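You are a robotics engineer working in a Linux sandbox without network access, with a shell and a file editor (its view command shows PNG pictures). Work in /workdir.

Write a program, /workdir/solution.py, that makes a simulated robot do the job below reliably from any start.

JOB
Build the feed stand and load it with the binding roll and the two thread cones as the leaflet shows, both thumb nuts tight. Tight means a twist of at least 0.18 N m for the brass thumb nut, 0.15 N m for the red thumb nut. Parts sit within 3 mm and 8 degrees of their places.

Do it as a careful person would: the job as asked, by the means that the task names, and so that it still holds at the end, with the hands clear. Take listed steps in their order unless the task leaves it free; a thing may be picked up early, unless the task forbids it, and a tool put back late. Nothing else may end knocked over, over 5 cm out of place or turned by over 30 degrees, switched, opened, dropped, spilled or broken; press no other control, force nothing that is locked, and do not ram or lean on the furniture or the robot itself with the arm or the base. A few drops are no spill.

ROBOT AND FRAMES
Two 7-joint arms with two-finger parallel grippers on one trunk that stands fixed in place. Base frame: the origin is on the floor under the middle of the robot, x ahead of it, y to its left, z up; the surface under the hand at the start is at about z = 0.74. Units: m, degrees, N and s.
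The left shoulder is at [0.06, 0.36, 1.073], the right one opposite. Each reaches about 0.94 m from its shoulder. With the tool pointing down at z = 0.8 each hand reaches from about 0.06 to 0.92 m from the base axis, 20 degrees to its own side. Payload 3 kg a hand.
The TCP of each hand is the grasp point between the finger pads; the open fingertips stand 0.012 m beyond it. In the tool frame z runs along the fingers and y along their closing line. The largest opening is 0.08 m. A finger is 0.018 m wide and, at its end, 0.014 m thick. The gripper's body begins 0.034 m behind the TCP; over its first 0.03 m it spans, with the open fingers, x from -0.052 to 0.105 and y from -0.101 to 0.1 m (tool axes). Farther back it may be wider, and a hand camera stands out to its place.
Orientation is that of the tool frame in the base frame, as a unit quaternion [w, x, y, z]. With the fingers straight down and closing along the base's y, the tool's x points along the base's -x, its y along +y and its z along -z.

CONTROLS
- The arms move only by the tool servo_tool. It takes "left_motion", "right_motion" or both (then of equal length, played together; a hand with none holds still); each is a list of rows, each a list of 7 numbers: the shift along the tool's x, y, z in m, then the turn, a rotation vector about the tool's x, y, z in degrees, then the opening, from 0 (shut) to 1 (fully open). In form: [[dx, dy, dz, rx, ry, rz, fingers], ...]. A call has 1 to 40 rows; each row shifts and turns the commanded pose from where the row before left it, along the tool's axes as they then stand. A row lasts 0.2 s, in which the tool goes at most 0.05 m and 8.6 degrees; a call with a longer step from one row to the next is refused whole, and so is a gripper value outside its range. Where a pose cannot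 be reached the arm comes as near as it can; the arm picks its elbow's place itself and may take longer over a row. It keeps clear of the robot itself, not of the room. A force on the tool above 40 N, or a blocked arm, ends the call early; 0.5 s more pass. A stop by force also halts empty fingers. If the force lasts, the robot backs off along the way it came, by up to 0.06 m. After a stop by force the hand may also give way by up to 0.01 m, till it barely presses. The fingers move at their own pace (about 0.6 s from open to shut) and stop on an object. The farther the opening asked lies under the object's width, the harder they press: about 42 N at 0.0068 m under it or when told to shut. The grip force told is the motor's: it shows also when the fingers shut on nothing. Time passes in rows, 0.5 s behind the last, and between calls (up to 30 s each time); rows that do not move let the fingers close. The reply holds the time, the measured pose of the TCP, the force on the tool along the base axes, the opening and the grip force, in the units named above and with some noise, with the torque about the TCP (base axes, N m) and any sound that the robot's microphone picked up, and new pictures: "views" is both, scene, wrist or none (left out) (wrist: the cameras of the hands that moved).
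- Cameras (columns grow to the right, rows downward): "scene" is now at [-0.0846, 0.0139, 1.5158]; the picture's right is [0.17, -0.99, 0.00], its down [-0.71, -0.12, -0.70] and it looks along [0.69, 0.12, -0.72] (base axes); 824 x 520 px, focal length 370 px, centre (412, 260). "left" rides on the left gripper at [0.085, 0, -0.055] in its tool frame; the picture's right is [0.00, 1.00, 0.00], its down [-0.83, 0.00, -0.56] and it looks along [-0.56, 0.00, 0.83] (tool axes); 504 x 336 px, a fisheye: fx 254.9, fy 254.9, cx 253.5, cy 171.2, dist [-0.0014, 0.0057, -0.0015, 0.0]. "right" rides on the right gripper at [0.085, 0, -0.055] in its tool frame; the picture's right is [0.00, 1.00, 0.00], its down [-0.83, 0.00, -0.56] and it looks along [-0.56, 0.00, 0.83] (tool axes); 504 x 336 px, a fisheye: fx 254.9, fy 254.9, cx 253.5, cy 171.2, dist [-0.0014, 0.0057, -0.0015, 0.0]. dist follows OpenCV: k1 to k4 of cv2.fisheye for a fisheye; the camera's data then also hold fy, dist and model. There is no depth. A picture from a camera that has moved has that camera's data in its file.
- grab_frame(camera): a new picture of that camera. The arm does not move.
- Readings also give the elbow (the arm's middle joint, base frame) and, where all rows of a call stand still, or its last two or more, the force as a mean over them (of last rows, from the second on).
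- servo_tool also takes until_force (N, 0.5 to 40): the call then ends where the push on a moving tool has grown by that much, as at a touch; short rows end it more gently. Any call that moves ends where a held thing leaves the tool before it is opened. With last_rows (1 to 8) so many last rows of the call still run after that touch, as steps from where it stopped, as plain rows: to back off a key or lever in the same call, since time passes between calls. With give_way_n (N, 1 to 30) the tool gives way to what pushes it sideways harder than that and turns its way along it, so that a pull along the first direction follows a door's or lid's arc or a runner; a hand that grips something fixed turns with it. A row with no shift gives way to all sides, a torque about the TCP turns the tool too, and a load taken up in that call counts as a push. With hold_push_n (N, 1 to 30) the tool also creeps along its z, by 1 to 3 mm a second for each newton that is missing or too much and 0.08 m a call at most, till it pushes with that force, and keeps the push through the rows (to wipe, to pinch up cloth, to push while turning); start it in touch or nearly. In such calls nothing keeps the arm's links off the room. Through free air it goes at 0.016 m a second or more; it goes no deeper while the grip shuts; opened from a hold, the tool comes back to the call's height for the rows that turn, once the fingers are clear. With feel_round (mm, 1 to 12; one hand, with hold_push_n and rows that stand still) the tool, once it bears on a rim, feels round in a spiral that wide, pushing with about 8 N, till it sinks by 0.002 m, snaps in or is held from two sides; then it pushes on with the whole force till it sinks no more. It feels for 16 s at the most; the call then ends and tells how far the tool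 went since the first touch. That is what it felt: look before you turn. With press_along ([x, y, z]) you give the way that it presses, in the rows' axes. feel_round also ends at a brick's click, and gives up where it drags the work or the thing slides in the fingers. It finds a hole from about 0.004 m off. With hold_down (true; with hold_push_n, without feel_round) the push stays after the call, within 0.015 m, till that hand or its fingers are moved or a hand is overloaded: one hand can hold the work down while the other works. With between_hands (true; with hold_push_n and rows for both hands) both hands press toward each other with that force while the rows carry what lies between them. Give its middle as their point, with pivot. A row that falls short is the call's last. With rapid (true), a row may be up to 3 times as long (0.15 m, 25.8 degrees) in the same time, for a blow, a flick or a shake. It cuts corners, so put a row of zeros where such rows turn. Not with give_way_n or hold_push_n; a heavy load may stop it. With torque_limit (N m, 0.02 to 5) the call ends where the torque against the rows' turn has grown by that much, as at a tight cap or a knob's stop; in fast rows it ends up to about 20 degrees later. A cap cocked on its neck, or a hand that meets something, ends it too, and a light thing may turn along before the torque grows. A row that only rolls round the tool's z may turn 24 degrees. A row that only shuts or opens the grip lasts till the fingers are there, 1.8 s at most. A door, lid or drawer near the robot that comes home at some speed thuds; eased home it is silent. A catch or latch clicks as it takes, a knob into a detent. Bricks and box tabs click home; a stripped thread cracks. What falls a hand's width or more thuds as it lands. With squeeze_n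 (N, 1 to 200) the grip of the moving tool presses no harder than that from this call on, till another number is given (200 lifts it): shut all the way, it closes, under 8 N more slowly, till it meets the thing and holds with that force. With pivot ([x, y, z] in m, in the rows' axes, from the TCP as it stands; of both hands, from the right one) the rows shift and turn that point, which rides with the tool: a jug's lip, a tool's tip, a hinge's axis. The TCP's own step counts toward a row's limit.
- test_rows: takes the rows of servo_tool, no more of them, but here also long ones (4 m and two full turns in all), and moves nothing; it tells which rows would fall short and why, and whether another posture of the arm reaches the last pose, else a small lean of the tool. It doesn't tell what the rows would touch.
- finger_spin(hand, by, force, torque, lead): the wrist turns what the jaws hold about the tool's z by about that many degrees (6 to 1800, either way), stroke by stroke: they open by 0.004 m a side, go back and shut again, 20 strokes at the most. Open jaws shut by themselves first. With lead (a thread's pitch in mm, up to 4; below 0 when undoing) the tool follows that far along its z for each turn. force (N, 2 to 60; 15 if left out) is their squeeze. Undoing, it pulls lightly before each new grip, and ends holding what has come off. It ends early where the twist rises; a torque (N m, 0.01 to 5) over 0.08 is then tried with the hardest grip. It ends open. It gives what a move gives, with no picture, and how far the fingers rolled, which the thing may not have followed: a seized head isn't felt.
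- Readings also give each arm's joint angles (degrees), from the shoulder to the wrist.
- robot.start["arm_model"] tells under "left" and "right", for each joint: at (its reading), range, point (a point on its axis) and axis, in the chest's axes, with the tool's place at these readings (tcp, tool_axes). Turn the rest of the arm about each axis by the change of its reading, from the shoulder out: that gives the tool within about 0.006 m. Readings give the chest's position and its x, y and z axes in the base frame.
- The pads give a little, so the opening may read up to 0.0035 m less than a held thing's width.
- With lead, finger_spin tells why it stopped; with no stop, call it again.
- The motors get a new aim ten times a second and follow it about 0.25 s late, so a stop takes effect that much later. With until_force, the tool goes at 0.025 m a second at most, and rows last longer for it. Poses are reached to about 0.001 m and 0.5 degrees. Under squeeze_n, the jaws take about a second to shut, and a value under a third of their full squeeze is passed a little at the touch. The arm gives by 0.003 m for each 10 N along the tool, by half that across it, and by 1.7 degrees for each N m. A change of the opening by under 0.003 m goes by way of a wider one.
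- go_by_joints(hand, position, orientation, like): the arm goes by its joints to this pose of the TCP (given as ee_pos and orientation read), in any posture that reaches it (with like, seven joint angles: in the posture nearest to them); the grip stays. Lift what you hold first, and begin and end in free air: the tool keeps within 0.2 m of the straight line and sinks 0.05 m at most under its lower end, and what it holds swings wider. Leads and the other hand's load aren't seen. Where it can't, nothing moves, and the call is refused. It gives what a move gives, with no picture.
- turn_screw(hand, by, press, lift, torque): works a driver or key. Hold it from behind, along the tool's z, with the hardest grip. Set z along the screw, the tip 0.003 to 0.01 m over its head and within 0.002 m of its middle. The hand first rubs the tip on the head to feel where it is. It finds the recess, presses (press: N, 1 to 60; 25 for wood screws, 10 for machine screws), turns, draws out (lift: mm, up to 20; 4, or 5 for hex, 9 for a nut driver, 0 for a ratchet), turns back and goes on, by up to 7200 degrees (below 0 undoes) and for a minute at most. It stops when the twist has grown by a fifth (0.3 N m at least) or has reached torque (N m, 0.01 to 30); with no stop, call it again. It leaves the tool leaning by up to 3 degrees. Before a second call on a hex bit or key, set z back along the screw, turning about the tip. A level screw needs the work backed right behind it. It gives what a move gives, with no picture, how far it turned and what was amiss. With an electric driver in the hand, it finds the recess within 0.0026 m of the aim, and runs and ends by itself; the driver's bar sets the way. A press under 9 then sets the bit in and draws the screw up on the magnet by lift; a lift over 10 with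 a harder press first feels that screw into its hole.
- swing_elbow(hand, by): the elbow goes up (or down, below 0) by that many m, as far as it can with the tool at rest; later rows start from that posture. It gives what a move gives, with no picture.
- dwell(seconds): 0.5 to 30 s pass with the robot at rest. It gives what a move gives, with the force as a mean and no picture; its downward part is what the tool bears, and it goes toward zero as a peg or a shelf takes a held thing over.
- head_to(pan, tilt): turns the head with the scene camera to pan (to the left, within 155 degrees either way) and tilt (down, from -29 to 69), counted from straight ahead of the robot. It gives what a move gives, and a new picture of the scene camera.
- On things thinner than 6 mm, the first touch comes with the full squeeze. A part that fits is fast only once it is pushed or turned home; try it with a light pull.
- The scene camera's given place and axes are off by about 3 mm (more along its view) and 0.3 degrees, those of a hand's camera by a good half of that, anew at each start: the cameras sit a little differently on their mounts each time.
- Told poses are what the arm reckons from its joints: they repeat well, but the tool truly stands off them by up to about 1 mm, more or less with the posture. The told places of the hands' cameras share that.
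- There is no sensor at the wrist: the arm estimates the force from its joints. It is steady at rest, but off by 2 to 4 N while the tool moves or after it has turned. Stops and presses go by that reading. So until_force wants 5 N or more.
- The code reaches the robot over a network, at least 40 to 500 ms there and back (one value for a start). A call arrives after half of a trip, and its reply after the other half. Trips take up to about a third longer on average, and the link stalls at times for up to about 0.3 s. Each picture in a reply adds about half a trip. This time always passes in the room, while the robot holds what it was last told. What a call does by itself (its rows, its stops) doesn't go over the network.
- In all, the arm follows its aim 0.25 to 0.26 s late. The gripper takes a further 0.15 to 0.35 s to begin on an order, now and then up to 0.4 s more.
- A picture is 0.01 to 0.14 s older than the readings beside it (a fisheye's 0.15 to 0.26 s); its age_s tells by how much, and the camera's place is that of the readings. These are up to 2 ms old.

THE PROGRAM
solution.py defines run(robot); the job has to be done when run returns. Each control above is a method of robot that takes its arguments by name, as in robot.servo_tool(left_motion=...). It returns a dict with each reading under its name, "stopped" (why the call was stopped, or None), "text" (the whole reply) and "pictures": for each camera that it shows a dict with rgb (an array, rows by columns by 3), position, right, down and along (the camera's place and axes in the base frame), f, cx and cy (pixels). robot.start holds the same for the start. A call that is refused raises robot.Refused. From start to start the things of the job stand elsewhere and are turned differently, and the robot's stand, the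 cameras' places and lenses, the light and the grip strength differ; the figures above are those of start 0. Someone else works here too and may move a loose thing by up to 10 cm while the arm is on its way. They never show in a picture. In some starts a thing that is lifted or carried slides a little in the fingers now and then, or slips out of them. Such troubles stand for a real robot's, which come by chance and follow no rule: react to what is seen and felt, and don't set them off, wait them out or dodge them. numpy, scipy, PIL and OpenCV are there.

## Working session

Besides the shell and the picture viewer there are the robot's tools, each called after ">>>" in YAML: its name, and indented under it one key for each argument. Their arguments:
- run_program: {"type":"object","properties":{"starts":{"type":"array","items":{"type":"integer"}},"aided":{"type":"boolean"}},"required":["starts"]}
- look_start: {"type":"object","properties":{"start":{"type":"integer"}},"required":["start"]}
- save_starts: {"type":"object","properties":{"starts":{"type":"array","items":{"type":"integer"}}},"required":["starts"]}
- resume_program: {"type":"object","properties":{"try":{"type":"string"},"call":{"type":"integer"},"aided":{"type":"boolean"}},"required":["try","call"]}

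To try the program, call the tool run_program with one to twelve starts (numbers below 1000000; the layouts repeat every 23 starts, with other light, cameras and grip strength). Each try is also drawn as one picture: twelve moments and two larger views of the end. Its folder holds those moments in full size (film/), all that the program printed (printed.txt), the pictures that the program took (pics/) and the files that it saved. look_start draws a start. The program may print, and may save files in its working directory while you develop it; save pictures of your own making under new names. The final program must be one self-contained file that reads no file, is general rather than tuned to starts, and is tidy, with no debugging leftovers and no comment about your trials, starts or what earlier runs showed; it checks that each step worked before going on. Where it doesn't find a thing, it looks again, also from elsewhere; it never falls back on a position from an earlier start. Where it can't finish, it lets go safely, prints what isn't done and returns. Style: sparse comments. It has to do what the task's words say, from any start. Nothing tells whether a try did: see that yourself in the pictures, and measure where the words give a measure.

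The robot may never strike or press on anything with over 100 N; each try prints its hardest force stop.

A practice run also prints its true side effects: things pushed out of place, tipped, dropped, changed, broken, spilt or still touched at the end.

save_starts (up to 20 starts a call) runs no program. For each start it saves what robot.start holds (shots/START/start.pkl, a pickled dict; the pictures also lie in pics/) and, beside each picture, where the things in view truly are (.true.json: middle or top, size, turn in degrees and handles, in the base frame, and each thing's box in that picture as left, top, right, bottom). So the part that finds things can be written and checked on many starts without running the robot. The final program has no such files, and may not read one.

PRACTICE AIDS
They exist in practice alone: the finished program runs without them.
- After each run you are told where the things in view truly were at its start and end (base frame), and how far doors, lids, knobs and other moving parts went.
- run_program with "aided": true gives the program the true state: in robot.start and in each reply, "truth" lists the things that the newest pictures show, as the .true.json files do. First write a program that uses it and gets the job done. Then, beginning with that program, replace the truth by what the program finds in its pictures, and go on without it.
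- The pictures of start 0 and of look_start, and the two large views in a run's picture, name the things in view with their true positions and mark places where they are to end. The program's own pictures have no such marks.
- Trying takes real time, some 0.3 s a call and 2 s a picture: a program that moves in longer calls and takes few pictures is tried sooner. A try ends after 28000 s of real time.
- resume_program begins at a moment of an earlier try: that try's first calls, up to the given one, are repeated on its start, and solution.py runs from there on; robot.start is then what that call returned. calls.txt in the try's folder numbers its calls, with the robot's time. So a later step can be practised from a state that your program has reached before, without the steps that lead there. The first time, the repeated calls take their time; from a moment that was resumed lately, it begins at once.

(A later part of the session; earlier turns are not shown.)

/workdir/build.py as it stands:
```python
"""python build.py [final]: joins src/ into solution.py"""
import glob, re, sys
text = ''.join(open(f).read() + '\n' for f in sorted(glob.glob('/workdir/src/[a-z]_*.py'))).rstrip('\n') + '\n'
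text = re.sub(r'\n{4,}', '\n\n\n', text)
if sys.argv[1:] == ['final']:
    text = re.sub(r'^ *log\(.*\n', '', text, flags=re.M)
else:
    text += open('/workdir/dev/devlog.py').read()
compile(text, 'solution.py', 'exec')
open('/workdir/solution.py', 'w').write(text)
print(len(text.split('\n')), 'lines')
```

```bash
cd /workdir && python build.py && wc -l solution.py && tail -n 30 solution.py | head -40 && ls
```

```text
1853 lines
1852 solution.py
        if DROPS.get(name):
            share = DROPS[name].pop(0)
            way = job.planner.route(arm, raised(goal.T @ job.planner.placing(arm, arm.held, inverse(arm.hold), arm.grip_width, goal)[1] @ inverse(arm.hold), goal.entry + HOVER))
            poses = sum([arm.line(a, b) for a, b in zip([arm.tool] + way, way)], [])
            arm.follow(poses[:max(1, int(share * len(poses)))]); thing = arm.held; arm.held = None; w = arm.width
            arm.fingers(w + 10); arm.fingers(0); thing.lose(); say('FORCED DROP', name, _r(arm.tool[:3, 3]))
            raise Trouble('dropped')
        return lower(arm, goal)
    job.lower = dropping
class Counting:
    def __init__(s, robot): s.robot = robot; s.start = robot.start; s.Refused = robot.Refused
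    def __getattr__(s, name):
        def call(**k):
            r = getattr(s.robot, name)(**k); REC['calls'] += 1
            STATE['t'] = r.get('time_s', STATE.get('t', 0))
            if r.get('pictures'): STATE['truth'] = r.get('truth')
            return r
        return call
def run(robot):
    STATE['robot'] = robot; job = STATE['job'] = Job(Counting(robot))
    if RESUME: job.eyes.survey = lambda: _restore(job, pickle.loads(RESUME))
    if DROPS:
        plans = DROPS.pop('by', None)
        if plans: DROPS.update(plans[int(abs(robot.start['pictures']['left']['rgb'].astype(int).sum())) % len(plans)])
        say('DROPS', DROPS); _drops(job)
    try:
        job.build()
    finally:
        REC['end'] = [(t.name, t.T, t.seated) for t in [job.bench.base] + job.bench.parts]
        pickle.dump(REC, open('rec.pkl', 'wb'))
build.py
dev
pics
runs
shots
solution.py
src
start0
```

>>> run_program:
  starts: [47,51,52,54,55,56,57,60,62,63,65,66]
  aided: false

```text
start 47: the program ran to its end; ended at 1321 s after 486 calls; force stops 0; side effects: none; picture: runs/027_start47/film.png
truly, at the start (base frame, m): red felt washer middle [0.72, 0.292, 0.763], turned -90.0 degrees; white reel flange middle [0.79, 0.485, 0.759], turned 2.0 degrees; small binding roll middle [0.82, 0.298, 0.764], turned -90.0 degrees; yellow reel flange middle [0.638, 0.502, 0.76], turned -101.0 degrees; brake spring middle [0.653, 0.322, 0.769], turned -90.0 degrees; green guide roller middle [0.593, 0.295, 0.776], turned -90.0 degrees; spool pin middle [0.593, -0.155, 0.794], turned -90.0 degrees; spool plate middle [0.835, -0.168, 0.765], turned -90.0 degrees; orange foam pad middle [0.747, -0.168, 0.765], turned -90.0 degrees; cone holder middle [0.555, 0.027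, 0.772], turned 144.0 degrees; small black thread cone middle [0.777, -0.366, 0.797], turned 75.0 degrees; spool pin middle [0.593, -0.207, 0.794], turned -90.0 degrees; spool plate middle [0.835, -0.256, 0.765], turned -90.0 degrees; orange foam pad middle [0.747, -0.256, 0.765], turned -90.0 degrees; cone holder middle [0.648, -0.335, 0.772], turned 135.0 degrees; small red thread cone middle [0.655, -0.42, 0.785], turned 126.0 degrees
truly, at the end (base frame, m): white reel flange middle [0.692, 0.161, 0.775], turned -57.0 degrees; small binding roll middle [0.692, 0.16, 0.783], turned 121.0 degrees; yellow reel flange middle [0.693, 0.161, 0.804], turned -39.0 degrees; brake spring middle [0.693, 0.161, 0.821], turned -110.0 degrees; green guide roller middle [0.637, 0.09, 0.779], turned 171.0 degrees; spool plate middle [0.677, -0.059, 0.786], turned -10.0 degrees; orange foam pad middle [0.676, 0.039, 0.789], turned 1.0 degrees; small black thread cone middle [0.675, 0.037, 0.838], turned 76.0 degrees; spool plate middle [0.676, 0.038, 0.786], turned -149.0 degrees; orange foam pad middle [0.677, -0.06, 0.789], turned -89.0 degrees; cone holder middle [0.677, -0.059, 0.813], turned 86.0 degrees; small red thread cone middle [0.677, -0.06, 0.838], turned 106.0 degrees; square mast middle [0.74, -0.01, 0.854], turned -91.0 degrees; thread guide arm middle [0.71, -0.009, 0.925], turned -92.0 degrees; brass thumb nut middle [0.693, 0.161, 0.836], turned 35.0 degrees; red thumb nut middle [0.74, -0.01, 0.944], turned 28.0 degrees
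The feed stand is built and loaded, and both thumb nuts are tight.

start 51: the program ran to its end; ended at 1350 s after 534 calls; force stops 0; side effects: none; picture: runs/027_start51/film.png
truly, at the start (base frame, m): red felt washer middle [0.72, 0.292, 0.763], turned -90.0 degrees; white reel flange middle [0.804, 0.483, 0.759], turned 92.0 degrees; small binding roll middle [0.875, 0.341, 0.764], turned 8.0 degrees; yellow reel flange middle [0.601, 0.445, 0.76], turned -132.0 degrees; brake spring middle [0.653, 0.322, 0.769], turned -90.0 degrees; green guide roller middle [0.593, 0.295, 0.776], turned -90.0 degrees; spool pin middle [0.593, -0.155, 0.794], turned -90.0 degrees; spool plate middle [0.835, -0.168, 0.765], turned -90.0 degrees; orange foam pad middle [0.747, -0.168, 0.765], turned -90.0 degrees; cone holder middle [0.567, -0.264, 0.772], turned -157.0 degrees; small black thread cone middle [0.698, -0.357, 0.797], turned -143.0 degrees; spool pin middle [0.593, -0.207, 0.794], turned -90.0 degrees; spool plate middle [0.835, -0.256, 0.765], turned -90.0 degrees; orange foam pad middle [0.747, -0.256, 0.765], turned -90.0 degrees; cone holder middle [0.644, -0.158, 0.772], turned 37.0 degrees; small red thread cone middle [0.79, -0.368, 0.797], turned -110.0 degrees
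truly, at the end (base frame, m): white reel flange middle [0.694, 0.16, 0.775], turned 23.0 degrees; small binding roll middle [0.694, 0.16, 0.783], turned -12.0 degrees; yellow reel flange middle [0.694, 0.16, 0.804], turned -132.0 degrees; brake spring middle [0.694, 0.161, 0.821], turned -170.0 degrees; green guide roller middle [0.638, 0.09, 0.779], turned 109.0 degrees; spool plate middle [0.677, -0.06, 0.786], turned -9.0 degrees; orange foam pad middle [0.677, 0.039, 0.789], turned 0.0 degrees; small black thread cone middle [0.676, 0.039, 0.838], turned -143.0 degrees; spool plate middle [0.677, 0.039, 0.786], turned 10.0 degrees; orange foam pad middle [0.677, -0.06, 0.789], turned 81.0 degrees; small red thread cone middle [0.676, -0.059, 0.838], turned -179.0 degrees; square mast middle [0.74, -0.01, 0.854], turned -93.0 degrees; thread guide arm middle [0.71, -0.009, 0.925], turned -93.0 degrees; brass thumb nut middle [0.694, 0.161, 0.836], turned 144.0 degrees; red thumb nut middle [0.74, -0.01, 0.944], turned -170.0 degrees; door lever middle [0.389, 0.616, 1.021], turned to -0.0 degrees (shut 0.0, open 40.0)
truly, parts that move: door lever turns from 0 (shut) to 40 (open) degrees: -0 at the start, -0 to -0 on the way, -0 at the end
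Trying again: the mast would not go to its place.
The feed stand is built and loaded, and both thumb nuts are tight.

start 52: the program ran to its end; ended at 1320 s after 494 calls; force stops 0; side effects: none; picture: runs/027_start52/film.png
truly, at the start (base frame, m): red felt washer middle [0.72, 0.242, 0.763], turned -90.0 degrees; white reel flange middle [0.753, 0.429, 0.759], turned 36.0 degrees; small binding roll middle [0.82, 0.248, 0.764], turned -90.0 degrees; yellow reel flange middle [0.59, 0.363, 0.76], turned 87.0 degrees; brake spring middle [0.653, 0.272, 0.769], turned -90.0 degrees; green guide roller middle [0.593, 0.245, 0.776], turned -90.0 degrees; spool pin middle [0.593, -0.205, 0.794], turned -90.0 degrees; spool plate middle [0.835, -0.218, 0.765], turned -90.0 degrees; orange foam pad middle [0.747, -0.218, 0.765], turned -90.0 degrees; cone holder middle [0.829, -0.005, 0.772], turned 48.0 degrees; small black thread cone middle [0.63, -0.427, 0.797], turned -50.0 degrees; spool pin middle [0.593, -0.257, 0.794], turned -90.0 degrees; spool plate middle [0.835, -0.306, 0.765], turned -90.0 degrees; orange foam pad middle [0.747, -0.306, 0.765], turned -90.0 degrees; cone holder middle [0.861, -0.466, 0.76], turned -137.0 degrees; small red thread cone middle [0.675, -0.239, 0.797], turned -82.0 degrees
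truly, at the end (base frame, m): white reel flange middle [0.694, 0.11, 0.775], turned -117.0 degrees; small binding roll middle [0.694, 0.109, 0.783], turned -131.0 degrees; yellow reel flange middle [0.695, 0.11, 0.804], turned 87.0 degrees; brake spring middle [0.695, 0.11, 0.821], turned -60.0 degrees; green guide roller middle [0.638, 0.04, 0.779], turned 170.0 degrees; spool plate middle [0.677, -0.109, 0.786], turned 11.0 degrees; orange foam pad middle [0.677, -0.11, 0.789], turned -30.0 degrees; small black thread cone middle [0.675, -0.012, 0.838], turned -50.0 degrees; spool plate middle [0.677, -0.012, 0.786], turned -19.0 degrees; orange foam pad middle [0.677, -0.011, 0.789], turned -6.0 degrees; small red thread cone middle [0.676, -0.109, 0.838], turned -82.0 degrees; square mast middle [0.741, -0.061, 0.854], turned -90.0 degrees; thread guide arm middle [0.71, -0.06, 0.925], turned -90.0 degrees; brass thumb nut middle [0.695, 0.11, 0.836], turned 146.0 degrees; red thumb nut middle [0.741, -0.061, 0.944], turned -3.0 degrees; door lever middle [0.389, 0.566, 1.021], turned to -0.0 degrees (shut 0.0, open 40.0)
truly, parts that move: door lever turns from 0 (shut) to 40 (open) degrees: -0 at the start, -0 to -0 on the way, -0 at the end
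The feed stand is built and loaded, and both thumb nuts are tight.

start 54: the program ran to its end; ended at 1261 s after 518 calls; force stops 0; side effects: none; picture: runs/027_start54/film.png
truly, at the start (base frame, m): red felt washer middle [0.72, 0.292, 0.763], turned -90.0 degrees; white reel flange middle [0.887, 0.474, 0.759], turned 36.0 degrees; small binding roll middle [0.82, 0.298, 0.764], turned -90.0 degrees; yellow reel flange middle [0.726, 0.473, 0.76], turned -88.0 degrees; brake spring middle [0.653, 0.322, 0.769], turned -90.0 degrees; green guide roller middle [0.593, 0.295, 0.776], turned -90.0 degrees; spool pin middle [0.593, -0.155, 0.794], turned -90.0 degrees; spool plate middle [0.835, -0.168, 0.765], turned -90.0 degrees; orange foam pad middle [0.747, -0.168, 0.765], turned -90.0 degrees; cone holder middle [0.839, -0.029, 0.772], turned 113.0 degrees; small black thread cone middle [0.594, -0.262, 0.797], turned -53.0 degrees; spool pin middle [0.593, -0.207, 0.794], turned -90.0 degrees; spool plate middle [0.835, -0.256, 0.765], turned -90.0 degrees; orange foam pad middle [0.747, -0.256, 0.765], turned -90.0 degrees; cone holder middle [0.802, -0.338, 0.772], turned -43.0 degrees; small red thread cone middle [0.75, -0.416, 0.785], turned -2.0 degrees
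truly, at the end (base frame, m): white reel flange middle [0.694, 0.16, 0.775], turned -175.0 degrees; small binding roll middle [0.694, 0.159, 0.783], turned -81.0 degrees; yellow reel flange middle [0.695, 0.16, 0.804], turned -87.0 degrees; brake spring middle [0.694, 0.161, 0.821], turned -80.0 degrees; green guide roller middle [0.639, 0.09, 0.779], turned -60.0 degrees; spool plate middle [0.677, -0.06, 0.786], turned -9.0 degrees; orange foam pad middle [0.676, 0.038, 0.789], turned 0.0 degrees; small black thread cone middle [0.676, 0.037, 0.838], turned -52.0 degrees; spool plate middle [0.676, 0.038, 0.786], turned -60.0 degrees; orange foam pad middle [0.677, -0.06, 0.789], turned -29.0 degrees; small red thread cone middle [0.676, -0.06, 0.838], turned -2.0 degrees; square mast middle [0.741, -0.011, 0.854], turned -91.0 degrees; thread guide arm middle [0.71, -0.01, 0.925], turned -92.0 degrees; brass thumb nut middle [0.694, 0.16, 0.836], turned -17.0 degrees; red thumb nut middle [0.741, -0.011, 0.944], turned 64.0 degrees; door lever middle [0.389, 0.616, 1.021], turned to -0.0 degrees (shut 0.0, open 40.0)
truly, parts that move: door lever turns from 0 (shut) to 40 (open) degrees: -0 at the start, -0 to -0 on the way, -0 at the end
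The feed stand is built and loaded, and both thumb nuts are tight.

start 55: the program ran to its end; ended at 1325 s after 512 calls; force stops 0; side effects: none; picture: runs/027_start55/film.png
truly, at the start (base frame, m): red felt washer middle [0.72, 0.292, 0.763], turned -90.0 degrees; white reel flange middle [0.812, 0.51, 0.758], turned -100.0 degrees; small binding roll middle [0.82, 0.298, 0.764], turned -90.0 degrees; yellow reel flange middle [0.583, 0.487, 0.76], turned 105.0 degrees; brake spring middle [0.653, 0.322, 0.769], turned -90.0 degrees; green guide roller middle [0.593, 0.295, 0.776], turned -90.0 degrees; spool pin middle [0.593, -0.155, 0.794], turned -90.0 degrees; spool plate middle [0.835, -0.168, 0.765], turned -90.0 degrees; orange foam pad middle [0.747, -0.168, 0.765], turned -90.0 degrees; cone holder middle [0.548, -0.013, 0.772], turned 40.0 degrees; small black thread cone middle [0.648, -0.379, 0.797], turned -89.0 degrees; spool pin middle [0.593, -0.207, 0.794], turned -90.0 degrees; spool plate middle [0.835, -0.256, 0.765], turned -90.0 degrees; orange foam pad middle [0.747, -0.256, 0.765], turned -90.0 degrees; cone holder middle [0.822, -0.096, 0.772], turned -47.0 degrees; small red thread cone middle [0.77, -0.368, 0.797], turned -117.0 degrees
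truly, at the end (base frame, m): white reel flange middle [0.693, 0.16, 0.775], turned 100.0 degrees; small binding roll middle [0.693, 0.16, 0.783], turned -79.0 degrees; yellow reel flange middle [0.694, 0.16, 0.804], turned 45.0 degrees; brake spring middle [0.693, 0.161, 0.821], turned 168.0 degrees; green guide roller middle [0.638, 0.09, 0.779], turned -180.0 degrees; spool plate middle [0.676, -0.06, 0.786], turned -10.0 degrees; orange foam pad middle [0.677, 0.038, 0.789], turned 0.0 degrees; small black thread cone middle [0.676, 0.038, 0.838], turned -89.0 degrees; spool plate middle [0.676, 0.038, 0.786], turned -71.0 degrees; orange foam pad middle [0.677, -0.06, 0.789], turned 20.0 degrees; small red thread cone middle [0.676, -0.059, 0.838], turned -116.0 degrees; square mast middle [0.74, -0.01, 0.854], turned -91.0 degrees; thread guide arm middle [0.71, -0.01, 0.925], turned -92.0 degrees; brass thumb nut middle [0.694, 0.16, 0.836], turned 120.0 degrees; red thumb nut middle [0.74, -0.01, 0.944], turned -53.0 degrees; door lever middle [0.389, 0.616, 1.021], turned to -0.0 degrees (shut 0.0, open 40.0)
truly, parts that move: door lever turns from 0 (shut) to 40 (open) degrees: -0 at the start, -0 to -0 on the way, -0 at the end
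The feed stand is built and loaded, and both thumb nuts are tight.

start 56: the program ran to its end; ended at 1242 s after 515 calls; force stops 0; side effects: none; picture: runs/027_start56/film.png
truly, at the start (base frame, m): red felt washer middle [0.72, 0.242, 0.763], turned -90.0 degrees; white reel flange middle [0.832, 0.461, 0.758], turned -153.0 degrees; small binding roll middle [0.82, 0.248, 0.764], turned -90.0 degrees; yellow reel flange middle [0.609, 0.391, 0.76], turned 144.0 degrees; brake spring middle [0.653, 0.272, 0.769], turned -90.0 degrees; green guide roller middle [0.593, 0.245, 0.776], turned -90.0 degrees; spool pin middle [0.593, -0.205, 0.794], turned -90.0 degrees; spool plate middle [0.835, -0.218, 0.765], turned -90.0 degrees; orange foam pad middle [0.747, -0.218, 0.765], turned -90.0 degrees; cone holder middle [0.755, -0.451, 0.76], turned -60.0 degrees; small black thread cone middle [0.674, -0.425, 0.797], turned -39.0 degrees; spool pin middle [0.593, -0.257, 0.794], turned -90.0 degrees; spool plate middle [0.835, -0.306, 0.765], turned -90.0 degrees; orange foam pad middle [0.747, -0.306, 0.765], turned -90.0 degrees; cone holder middle [0.583, -0.426, 0.772], turned -140.0 degrees; small red thread cone middle [0.942, -0.354, 0.785], turned -13.0 degrees
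truly, at the end (base frame, m): white reel flange middle [0.693, 0.111, 0.775], turned -86.0 degrees; small binding roll middle [0.693, 0.11, 0.783], turned -92.0 degrees; yellow reel flange middle [0.693, 0.111, 0.804], turned 143.0 degrees; brake spring middle [0.693, 0.111, 0.821], turned 102.0 degrees; green guide roller middle [0.638, 0.04, 0.779], turned 110.0 degrees; spool plate middle [0.676, -0.11, 0.786], turned 40.0 degrees; orange foam pad middle [0.676, -0.011, 0.789], turned 0.0 degrees; small black thread cone middle [0.676, -0.012, 0.838], turned 95.0 degrees; spool plate middle [0.676, -0.011, 0.786], turned 70.0 degrees; orange foam pad middle [0.676, -0.11, 0.789], turned -69.0 degrees; small red thread cone middle [0.676, -0.11, 0.838], turned -102.0 degrees; square mast middle [0.74, -0.06, 0.854], turned -92.0 degrees; thread guide arm middle [0.71, -0.059, 0.925], turned -93.0 degrees; brass thumb nut middle [0.693, 0.111, 0.836], turned -29.0 degrees; red thumb nut middle [0.74, -0.06, 0.944], turned 55.0 degrees; door lever middle [0.389, 0.566, 1.021], turned to -0.0 degrees (shut 0.0, open 40.0)
truly, parts that move: door lever turns from 0 (shut) to 40 (open) degrees: -0 at the start, -0 to -0 on the way, -0 at the end
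Trying again: the white flange slipped out of the fingers.
Trying again: the black cone slipped out of the fingers.
Trying again: the fingers met something at the red cone.
The feed stand is built and loaded, and both thumb nuts are tight.

start 57: the program ran to its end; ended at 1291 s after 505 calls; force stops 0; side effects: none; picture: runs/027_start57/film.png
truly, at the start (base frame, m): red felt washer middle [0.72, 0.292, 0.763], turned -90.0 degrees; white reel flange middle [0.842, 0.453, 0.759], turned 26.0 degrees; small binding roll middle [0.82, 0.298, 0.764], turned -90.0 degrees; yellow reel flange middle [0.65, 0.486, 0.76], turned -87.0 degrees; brake spring middle [0.653, 0.322, 0.769], turned -90.0 degrees; green guide roller middle [0.593, 0.295, 0.776], turned -90.0 degrees; spool pin middle [0.593, -0.155, 0.794], turned -90.0 degrees; spool plate middle [0.835, -0.168, 0.765], turned -90.0 degrees; orange foam pad middle [0.747, -0.168, 0.765], turned -90.0 degrees; cone holder middle [0.574, 0.022, 0.772], turned -96.0 degrees; small black thread cone middle [0.681, -0.406, 0.785], turned -98.0 degrees; spool pin middle [0.593, -0.207, 0.794], turned -90.0 degrees; spool plate middle [0.835, -0.256, 0.765], turned -90.0 degrees; orange foam pad middle [0.747, -0.256, 0.765], turned -90.0 degrees; cone holder middle [0.869, -0.426, 0.76], turned -89.0 degrees; small red thread cone middle [0.654, -0.315, 0.797], turned -43.0 degrees
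truly, at the end (base frame, m): white reel flange middle [0.695, 0.16, 0.775], turned -84.0 degrees; small binding roll middle [0.695, 0.159, 0.783], turned -89.0 degrees; yellow reel flange middle [0.694, 0.16, 0.804], turned -87.0 degrees; brake spring middle [0.695, 0.161, 0.821], turned 160.0 degrees; green guide roller middle [0.639, 0.09, 0.779], turned 170.0 degrees; spool plate middle [0.677, -0.06, 0.786], turned -10.0 degrees; orange foam pad middle [0.677, 0.039, 0.789], turned 0.0 degrees; small black thread cone middle [0.677, 0.038, 0.838], turned -139.0 degrees; spool pin middle [0.677, -0.06, 0.806], turned -110.0 degrees; spool plate middle [0.677, 0.039, 0.786], turned -60.0 degrees; orange foam pad middle [0.677, -0.06, 0.789], turned 0.0 degrees; cone holder middle [0.677, -0.06, 0.813], turned 11.0 degrees; small red thread cone middle [0.677, -0.06, 0.838], turned -44.0 degrees; square mast middle [0.741, -0.011, 0.854], turned -93.0 degrees; thread guide arm middle [0.71, -0.009, 0.925], turned -93.0 degrees; brass thumb nut middle [0.695, 0.16, 0.836], turned -32.0 degrees
The feed stand is built and loaded, and both thumb nuts are tight.

start 60: the program ran to its end; ended at 1213 s after 497 calls; force stops 0; side effects: none; picture: runs/027_start60/film.png
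truly, at the start (base frame, m): red felt washer middle [0.72, 0.292, 0.763], turned -90.0 degrees; white reel flange middle [0.87, 0.487, 0.759], turned -8.0 degrees; small binding roll middle [0.82, 0.298, 0.764], turned -90.0 degrees; yellow reel flange middle [0.598, 0.499, 0.76], turned 161.0 degrees; brake spring middle [0.653, 0.322, 0.769], turned -90.0 degrees; green guide roller middle [0.593, 0.295, 0.776], turned -90.0 degrees; spool pin middle [0.593, -0.155, 0.794], turned -90.0 degrees; spool plate middle [0.835, -0.168, 0.765], turned -90.0 degrees; orange foam pad middle [0.747, -0.168, 0.765], turned -90.0 degrees; cone holder middle [0.671, -0.224, 0.772], turned -58.0 degrees; small black thread cone middle [0.683, -0.377, 0.797], turned -75.0 degrees; spool pin middle [0.593, -0.207, 0.794], turned -90.0 degrees; spool plate middle [0.835, -0.256, 0.765], turned -90.0 degrees; orange foam pad middle [0.747, -0.256, 0.765], turned -90.0 degrees; cone holder middle [0.561, -0.25, 0.772], turned -178.0 degrees; small red thread cone middle [0.57, -0.32, 0.797], turned -8.0 degrees
truly, at the end (base frame, m): white reel flange middle [0.695, 0.16, 0.775], turned -178.0 degrees; small binding roll middle [0.694, 0.159, 0.783], turned 148.0 degrees; yellow reel flange middle [0.695, 0.16, 0.804], turned 94.0 degrees; brake spring middle [0.695, 0.16, 0.821], turned -109.0 degrees; green guide roller middle [0.639, 0.09, 0.779], turned -100.0 degrees; spool plate middle [0.677, -0.06, 0.786], turned -3.0 degrees; orange foam pad middle [0.677, 0.038, 0.789], turned 0.0 degrees; small black thread cone middle [0.676, 0.037, 0.838], turned -75.0 degrees; spool pin middle [0.677, -0.06, 0.806], turned -82.0 degrees; spool plate middle [0.677, 0.039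, 0.786], turned -20.0 degrees; orange foam pad middle [0.677, -0.06, 0.789], turned 12.0 degrees; cone holder middle [0.677, -0.06, 0.813], turned 133.0 degrees; small red thread cone middle [0.676, -0.061, 0.838], turned -8.0 degrees; square mast middle [0.741, -0.011, 0.854], turned -92.0 degrees; thread guide arm middle [0.71, -0.01, 0.925], turned -93.0 degrees; brass thumb nut middle [0.695, 0.16, 0.836], turned -9.0 degrees
Trying again: the brass nut slipped out of the fingers.
The feed stand is built and loaded, and both thumb nuts are tight.

start 62: the program ran to its end; ended at 1124 s after 443 calls; force stops 0; side effects: none; picture: runs/027_start62/film.png
truly, at the start (base frame, m): red felt washer middle [0.72, 0.342, 0.763], turned -90.0 degrees; white reel flange middle [0.812, 0.536, 0.759], turned -79.0 degrees; small binding roll middle [0.82, 0.348, 0.764], turned -90.0 degrees; yellow reel flange middle [0.623, 0.497, 0.76], turned -41.0 degrees; brake spring middle [0.653, 0.372, 0.769], turned -90.0 degrees; green guide roller middle [0.593, 0.345, 0.776], turned -90.0 degrees; spool pin middle [0.593, -0.105, 0.794], turned -90.0 degrees; spool plate middle [0.835, -0.118, 0.765], turned -90.0 degrees; orange foam pad middle [0.747, -0.118, 0.765], turned -90.0 degrees; cone holder middle [0.629, -0.326, 0.772], turned -153.0 degrees; small black thread cone middle [0.925, -0.188, 0.785], turned 60.0 degrees; spool pin middle [0.593, -0.157, 0.794], turned -90.0 degrees; spool plate middle [0.835, -0.206, 0.765], turned -90.0 degrees; orange foam pad middle [0.747, -0.206, 0.765], turned -90.0 degrees; cone holder middle [0.661, -0.257, 0.772], turned -155.0 degrees; small red thread cone middle [0.557, -0.229, 0.797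], turned -155.0 degrees
truly, at the end (base frame, m): white reel flange middle [0.694, 0.21, 0.775], turned -178.0 degrees; small binding roll middle [0.694, 0.21, 0.783], turned 155.0 degrees; yellow reel flange middle [0.694, 0.211, 0.804], turned -40.0 degrees; brake spring middle [0.694, 0.211, 0.821], turned -120.0 degrees; green guide roller middle [0.638, 0.141, 0.779], turned -100.0 degrees; spool pin middle [0.676, 0.088, 0.806], turned -90.0 degrees; spool plate middle [0.677, -0.01, 0.786], turned 60.0 degrees; orange foam pad middle [0.676, 0.088, 0.789], turned 0.0 degrees; small black thread cone middle [0.678, 0.088, 0.838], turned 146.0 degrees; spool plate middle [0.676, 0.088, 0.786], turned 50.0 degrees; orange foam pad middle [0.677, -0.01, 0.789], turned -90.0 degrees; cone holder middle [0.676, 0.088, 0.813], turned -135.0 degrees; small red thread cone middle [0.676, -0.01, 0.838], turned -156.0 degrees; square mast middle [0.572, -0.231, 0.758], turned -179.0 degrees; thread guide arm middle [0.833, 0.232, 0.773], turned -90.0 degrees; brass thumb nut middle [0.694, 0.211, 0.836], turned 179.0 degrees
Trying again: the holder slipped out of the fingers.
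Trying again: the mast slipped out of the fingers.
Trying again: there is no way to take the mast.
Trying again: the fingers met something at the mast.
Trying again: the fingers met something at the mast.
Trying again: there is no way to take the mast.
Stopped: the mast could not be fitted. Not fitted: mast, guide, red nut.

start 63: the program ran to its end; ended at 1624 s after 604 calls; force stops 2, the hardest at 40 N; side effects: none; picture: runs/027_start63/film.png
truly, at the start (base frame, m): red felt washer middle [0.72, 0.292, 0.763], turned -90.0 degrees; white reel flange middle [0.836, 0.506, 0.758], turned 150.0 degrees; small binding roll middle [0.82, 0.298, 0.764], turned -90.0 degrees; yellow reel flange middle [0.653, 0.422, 0.76], turned -90.0 degrees; brake spring middle [0.653, 0.322, 0.769], turned -90.0 degrees; green guide roller middle [0.593, 0.295, 0.776], turned -90.0 degrees; spool pin middle [0.593, -0.155, 0.794], turned -90.0 degrees; spool plate middle [0.835, -0.168, 0.765], turned -90.0 degrees; orange foam pad middle [0.747, -0.168, 0.765], turned -90.0 degrees; cone holder middle [0.677, -0.266, 0.772], turned -7.0 degrees; small black thread cone middle [0.922, -0.301, 0.785], turned 53.0 degrees; spool pin middle [0.593, -0.207, 0.794], turned -90.0 degrees; spool plate middle [0.835, -0.256, 0.765], turned -90.0 degrees; orange foam pad middle [0.747, -0.256, 0.765], turned -90.0 degrees; cone holder middle [0.61, -0.352, 0.772], turned 7.0 degrees; small red thread cone middle [0.781, -0.424, 0.785], turned 131.0 degrees
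truly, at the end (base frame, m): white reel flange middle [0.693, 0.161, 0.775], turned -20.0 degrees; small binding roll middle [0.694, 0.161, 0.783], turned -120.0 degrees; yellow reel flange middle [0.694, 0.16, 0.804], turned -90.0 degrees; brake spring middle [0.693, 0.161, 0.821], turned -119.0 degrees; green guide roller middle [0.638, 0.09, 0.779], turned -70.0 degrees; spool plate middle [0.677, -0.059, 0.786], turned 40.0 degrees; orange foam pad middle [0.676, 0.038, 0.789], turned 1.0 degrees; small black thread cone middle [0.676, 0.037, 0.838], turned 144.0 degrees; spool plate middle [0.676, 0.038, 0.786], turned 70.0 degrees; orange foam pad middle [0.677, -0.059, 0.789], turned -8.0 degrees; small red thread cone middle [0.677, -0.06, 0.838], turned 132.0 degrees; square mast middle [0.74, -0.01, 0.854], turned -2.0 degrees; thread guide arm middle [0.71, -0.009, 0.925], turned -92.0 degrees; brass thumb nut middle [0.693, 0.161, 0.836], turned -93.0 degrees; red thumb nut middle [0.74, -0.01, 0.944], turned 23.0 degrees; door lever middle [0.389, 0.616, 1.021], turned to -0.0 degrees (shut 0.0, open 40.0)
truly, parts that move: door lever turns from 0 (shut) to 40 (open) degrees: -0 at the start, -0 to -0 on the way, -0 at the end
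Trying again: the holder would not go to its place.
Trying again: the right arm was stopped: stopped in row 13 (right hand): the force on the tool passed its limit at 40 N (the readings are from after the stop); the commanded pose is now the measured one.
Trying again: the right arm fell short.
Trying again: the right arm fell short.
Trying again: the right arm was stopped: stopped in row 17 (right hand): the force on the tool passed its limit at 40 N (the readings are from after the stop); the commanded pose is now the measured one.
Trying again: the right arm fell short.
Trying again: the right arm fell short.
Trying again: the right arm fell short.
The feed stand is built and loaded, and both thumb nuts are tight.

start 65: the program ran to its end; ended at 1236 s after 502 calls; force stops 0; side effects: none; picture: runs/027_start65/film.png
truly, at the start (base frame, m): red felt washer middle [0.72, 0.342, 0.763], turned -90.0 degrees; white reel flange middle [0.857, 0.498, 0.759], turned -88.0 degrees; small binding roll middle [0.82, 0.348, 0.764], turned -90.0 degrees; yellow reel flange middle [0.589, 0.488, 0.76], turned 146.0 degrees; brake spring middle [0.653, 0.372, 0.769], turned -90.0 degrees; green guide roller middle [0.593, 0.345, 0.776], turned -90.0 degrees; spool pin middle [0.593, -0.105, 0.794], turned -90.0 degrees; spool plate middle [0.835, -0.118, 0.765], turned -90.0 degrees; orange foam pad middle [0.747, -0.118, 0.765], turned -90.0 degrees; cone holder middle [0.561, -0.031, 0.772], turned 15.0 degrees; small black thread cone middle [0.862, -0.372, 0.785], turned -89.0 degrees; spool pin middle [0.593, -0.157, 0.794], turned -90.0 degrees; spool plate middle [0.835, -0.206, 0.765], turned -90.0 degrees; orange foam pad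 middle [0.747, -0.206, 0.765], turned -90.0 degrees; cone holder middle [0.739, -0.3, 0.772], turned 129.0 degrees; small red thread cone middle [0.655, -0.371, 0.785], turned -121.0 degrees
truly, at the end (base frame, m): white reel flange middle [0.694, 0.21, 0.775], turned 112.0 degrees; small binding roll middle [0.694, 0.21, 0.783], turned 64.0 degrees; yellow reel flange middle [0.694, 0.211, 0.804], turned 146.0 degrees; brake spring middle [0.694, 0.21, 0.821], turned -160.0 degrees; green guide roller middle [0.638, 0.141, 0.779], turned 111.0 degrees; spool plate middle [0.676, -0.01, 0.786], turned 60.0 degrees; orange foam pad middle [0.676, 0.089, 0.789], turned 1.0 degrees; small black thread cone middle [0.676, 0.088, 0.838], turned -59.0 degrees; spool pin middle [0.677, -0.01, 0.806], turned -89.0 degrees; spool plate middle [0.676, 0.089, 0.786], turned 50.0 degrees; orange foam pad middle [0.677, -0.01, 0.789], turned 21.0 degrees; cone holder middle [0.676, -0.01, 0.813], turned 130.0 degrees; small red thread cone middle [0.676, -0.01, 0.838], turned -121.0 degrees; square mast middle [0.741, 0.04, 0.854], turned -93.0 degrees; thread guide arm middle [0.71, 0.041, 0.925], turned -93.0 degrees; brass thumb nut middle [0.694, 0.211, 0.836], turned 8.0 degrees
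The feed stand is built and loaded, and both thumb nuts are tight.

start 66: the program ran to its end; ended at 1181 s after 507 calls; force stops 0; side effects: none; picture: runs/027_start66/film.png
truly, at the start (base frame, m): red felt washer middle [0.72, 0.242, 0.763], turned -90.0 degrees; white reel flange middle [0.84, 0.444, 0.759], turned 100.0 degrees; small binding roll middle [0.82, 0.248, 0.764], turned -90.0 degrees; yellow reel flange middle [0.612, 0.413, 0.76], turned -100.0 degrees; brake spring middle [0.653, 0.272, 0.769], turned -90.0 degrees; green guide roller middle [0.593, 0.245, 0.776], turned -90.0 degrees; spool pin middle [0.593, -0.205, 0.794], turned -90.0 degrees; spool plate middle [0.835, -0.218, 0.765], turned -90.0 degrees; orange foam pad middle [0.747, -0.218, 0.765], turned -90.0 degrees; cone holder middle [0.814, -0.113, 0.772], turned -3.0 degrees; small black thread cone middle [0.655, -0.207, 0.797], turned -20.0 degrees; spool pin middle [0.593, -0.257, 0.794], turned -90.0 degrees; spool plate middle [0.835, -0.306, 0.765], turned -90.0 degrees; orange foam pad middle [0.747, -0.306, 0.765], turned -90.0 degrees; cone holder middle [0.927, -0.372, 0.76], turned -63.0 degrees; small red thread cone middle [0.894, -0.472, 0.785], turned -12.0 degrees
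truly, at the end (base frame, m): white reel flange middle [0.694, 0.11, 0.775], turned -59.0 degrees; small binding roll middle [0.694, 0.11, 0.783], turned 120.0 degrees; yellow reel flange middle [0.695, 0.11, 0.804], turned -112.0 degrees; brake spring middle [0.694, 0.109, 0.821], turned -83.0 degrees; green guide roller middle [0.639, 0.04, 0.779], turned -164.0 degrees; spool plate middle [0.677, -0.109, 0.786], turned 38.0 degrees; orange foam pad middle [0.677, -0.012, 0.789], turned -31.0 degrees; small black thread cone middle [0.677, -0.013, 0.838], turned -10.0 degrees; spool plate middle [0.677, -0.012, 0.786], turned -10.0 degrees; orange foam pad middle [0.677, -0.11, 0.789], turned -111.0 degrees; small red thread cone middle [0.678, -0.11, 0.838], turned 148.0 degrees; square mast middle [0.741, -0.06, 0.854], turned -90.0 degrees; thread guide arm middle [0.71, -0.061, 0.925], turned -90.0 degrees; brass thumb nut middle [0.694, 0.11, 0.836], turned 170.0 degrees; red thumb nut middle [0.741, -0.06, 0.945], turned -93.0 degrees; door lever middle [0.389, 0.566, 1.021], turned to -0.0 degrees (shut 0.0, open 40.0)
truly, parts that move: door lever turns from 0 (shut) to 40 (open) degrees: -0 at the start, -0 to -0 on the way, -0 at the end
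Trying again: the pin slipped out of the fingers.
Trying again: no clear way for the left arm.
Trying again: the guide slipped out of the fingers.
The feed stand is built and loaded, and both thumb nuts are tight.
```

```bash
cd /workdir && cp -r src /tmp/src_027 && cp solution.py /tmp/solution_027.py
cat dev/tail.sh; grep -n "TROUBLE\|PLAN" runs/027_start62/log.txt | cut -c1-220 | tail -n 40
```

```text
#!/bin/bash
awk -v a=$2 -v b=$3 '$1>=a && $1<=b' /workdir/runs/${1/_/_start}/log.txt | cut -c1-175
24:  27    81 PLAN roller roller left cost 1.1 pitch 0 from [593.0, 345.0, 761.0] 
33:  41   133 PLAN washer washer left cost 1.2 pitch 0 from [720.0, 342.0, 761.0] 
42:  55   163 PLAN white flange white flange left cost 1.2 pitch 0 from [812.0, 537.0, 752.0] 
51:  69   194 PLAN roll roll left cost 0.3 pitch 0 from [820.0, 348.0, 752.0] 
61:  88   234 PLAN yellow flange yellow flange left cost 0.9 pitch 0 from [623.0, 497.0, 752.0] 
70: 102   266 PLAN spring spring left cost 0.7 pitch 0 from [653.0, 372.0, 761.0] 
79: 116   294 PLAN brass nut brass nut left cost 1.0 pitch 0 from [550.0, 116.0, 752.0] 
114: 210   499 PLAN pin pin left cost 0.0 pitch 0 from [593.0, -105.0, 752.0] 
123: 224   528 PLAN pin pin left cost 0.3 pitch 0 from [593.0, -157.0, 752.0] 
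132: 238   555 PLAN plate plate right cost 1.8 pitch 0 from [835.0, -206.0, 761.0] 
142: 253   593 PLAN plate plate right cost 2.1 pitch 17 from [835.0, -118.0, 761.0] 
152: 269   633 PLAN pad pad right cost 0.9 pitch 0 from [747.0, -118.0, 761.0] 
162: 284   668 PLAN pad pad right cost 0.8 pitch 0 from [747.0, -206.0, 761.0] 
172: 299   700 PLAN holder holder right cost 0.3 pitch 0 from [661.0, -257.0, 752.0] 
182: 314   733 PLAN holder holder right cost 0.6 pitch 0 from [629.0, -325.0, 752.0] 
187: 320   747 TROUBLE the holder slipped out of the fingers
190: 327   765 PLAN holder holder right cost 0.2 pitch 0 from [675.0, -291.0, 751.0] 
200: 342   801 PLAN black cone black cone right cost 3.1 pitch 32 from [925.0, -188.0, 741.0] 
210: 356   834 PLAN red cone red cone right cost 0.5 pitch 0 from [557.0, -229.0, 753.0] 
220: 372   868 PLAN mast mast right cost 1.0 pitch 9 from [845.0, -288.0, 752.0] 
225: 379   884 TROUBLE the mast slipped out of the fingers
229: 384   897 PLAN mast none
230: 384   897 TROUBLE there is no way to take the mast
234: 389   917 PLAN mast mast left cost 16.3 pitch 45 from [806.0, -184.0, 760.0] to [795.0, -159.0, 752.0]
237: 395   938 TROUBLE the fingers met something at the mast
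241: 402   961 PLAN mast mast left cost 20.4 pitch 45 from [806.0, -184.0, 759.0] to [795.0, -159.0, 752.0]
244: 409  1001 TROUBLE the fingers met something at the mast
248: 417  1025 PLAN mast mast right cost 18.6 pitch 77 from [806.0, -184.0, 760.0] to [530.0, -308.0, 758.0]
251: 419  1037 PLAN mast mast right cost 19.0 pitch 89 from [807.0, -185.0, 758.0] to [497.0, -275.0, 758.0]
254: 421  1052 PLAN mast mast right cost 19.3 pitch 61 from [630.0, -169.0, 758.0] to [485.0, -229.0, 758.0]
261: 433  1092 PLAN mast mast right cost 2.6 pitch 25 from [493.0, -231.0, 752.0] 
263: 434  1096 PLAN mast none
264: 434  1096 TROUBLE there is no way to take the mast
266: 439  1111 PLAN mast mast left cost 0.4 pitch 0 from [740.0, 40.0, 793.0] 
```

```bash
cd /workdir && grep -n "TROUBLE\|PLAN" runs/027_start63/log.txt | cut -c1-220 | tail -n 40; wc -l src/*
```

```text
24:  27    91 PLAN roller roller left cost 0.9 pitch 0 from [593.0, 295.0, 761.0] 
33:  41   146 PLAN washer washer left cost 1.2 pitch 0 from [720.0, 292.0, 761.0] 
42:  55   182 PLAN white flange white flange left cost 2.4 pitch 9 from [835.0, 504.0, 752.0] 
51:  69   221 PLAN roll roll left cost 0.3 pitch 0 from [820.0, 298.0, 752.0] 
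61:  90   270 PLAN yellow flange yellow flange left cost 0.7 pitch 0 from [653.0, 422.0, 752.0] 
70: 104   307 PLAN spring spring left cost 0.7 pitch 0 from [653.0, 322.0, 761.0] 
79: 118   339 PLAN brass nut brass nut left cost 5.4 pitch 25 from [688.0, 512.0, 746.0] to [815.0, 370.0, 752.0]
81: 119   346 PLAN brass nut brass nut left cost 0.6 pitch 0 from [691.0, 516.0, 741.0] 
116: 213   578 PLAN pin pin left cost 0.3 pitch 0 from [593.0, -155.0, 751.0] 
125: 228   616 PLAN pin pin right cost 0.4 pitch 0 from [593.0, -207.0, 751.0] 
134: 243   650 PLAN plate plate right cost 1.5 pitch 0 from [836.0, -256.0, 760.0] 
144: 257   688 PLAN plate plate right cost 1.9 pitch 9 from [835.0, -168.0, 761.0] 
154: 271   724 PLAN pad pad right cost 0.8 pitch 0 from [747.0, -168.0, 761.0] 
164: 287   765 PLAN pad pad right cost 0.8 pitch 0 from [747.0, -256.0, 761.0] 
174: 301   799 PLAN holder holder right cost 0.2 pitch 0 from [678.0, -266.0, 751.0] 
184: 315   832 PLAN holder holder right cost 0.8 pitch 0 from [610.0, -352.0, 751.0] 
210: 345   896 TROUBLE the holder would not go to its place
214: 354   913 PLAN holder holder right cost 0.1 pitch 0 from [660.0, -177.0, 752.0] 
242: 389   989 PLAN black cone black cone right cost 5.3 pitch 25 from [922.0, -301.0, 741.0] 
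245: 391   998 TROUBLE the right arm was stopped: stopped in row 13 (right hand): the force on the tool passed its limit at 40 N (the readings are from after the stop); the commanded pose is now the measured one
248: 396  1014 PLAN black cone black cone right cost 9.4 pitch 25 from [923.0, -301.0, 739.0] 
250: 398  1029 TROUBLE the right arm fell short
253: 403  1046 PLAN black cone black cone right cost 9.6 pitch 25 from [922.0, -301.0, 740.0] 
255: 405  1056 TROUBLE the right arm fell short
258: 410  1073 PLAN black cone black cone right cost 9.5 pitch 25 from [922.0, -301.0, 739.0] 
261: 412  1088 TROUBLE the right arm was stopped: stopped in row 17 (right hand): the force on the tool passed its limit at 40 N (the readings are from after the stop); the commanded pose is now the measured one
264: 417  1104 PLAN black cone black cone right cost 13.4 pitch 25 from [922.0, -301.0, 739.0] 
266: 419  1114 TROUBLE the right arm fell short
269: 426  1136 PLAN black cone black cone right cost 13.3 pitch 25 from [922.0, -301.0, 739.0] 
271: 428  1151 TROUBLE the right arm fell short
274: 433  1168 PLAN black cone black cone right cost 13.4 pitch 25 from [922.0, -301.0, 739.0] 
276: 435  1183 TROUBLE the right arm fell short
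279: 440  1200 PLAN black cone mast right cost 0.9 pitch 0 from [845.0, -338.0, 753.0] to [575.0, 60.0, 752.0]
286: 452  1233 PLAN black cone black cone right cost 2.5 pitch 25 from [922.0, -301.0, 739.0] 
296: 467  1274 PLAN red cone red cone right cost 0.0 pitch 0 from [781.0, -424.0, 741.0] 
306: 482  1311 PLAN mast mast right cost 0.4 pitch 0 from [576.0, 59.0, 751.0] 
315: 496  1345 PLAN guide guide left cost 1.8 pitch 17 from [863.0, 182.0, 763.0] 
325: 511  1381 PLAN red nut red nut right cost 0.7 pitch 0 from [795.0, -347.0, 752.0] 
   90 src/a_geometry.py
  216 src/b_shapes.py
  243 src/c_vision.py
  286 src/d_bench.py
  166 src/e_arm.py
  265 src/f_plan.py
  185 src/g_eyes.py
  278 src/h_job.py
 1729 total
```

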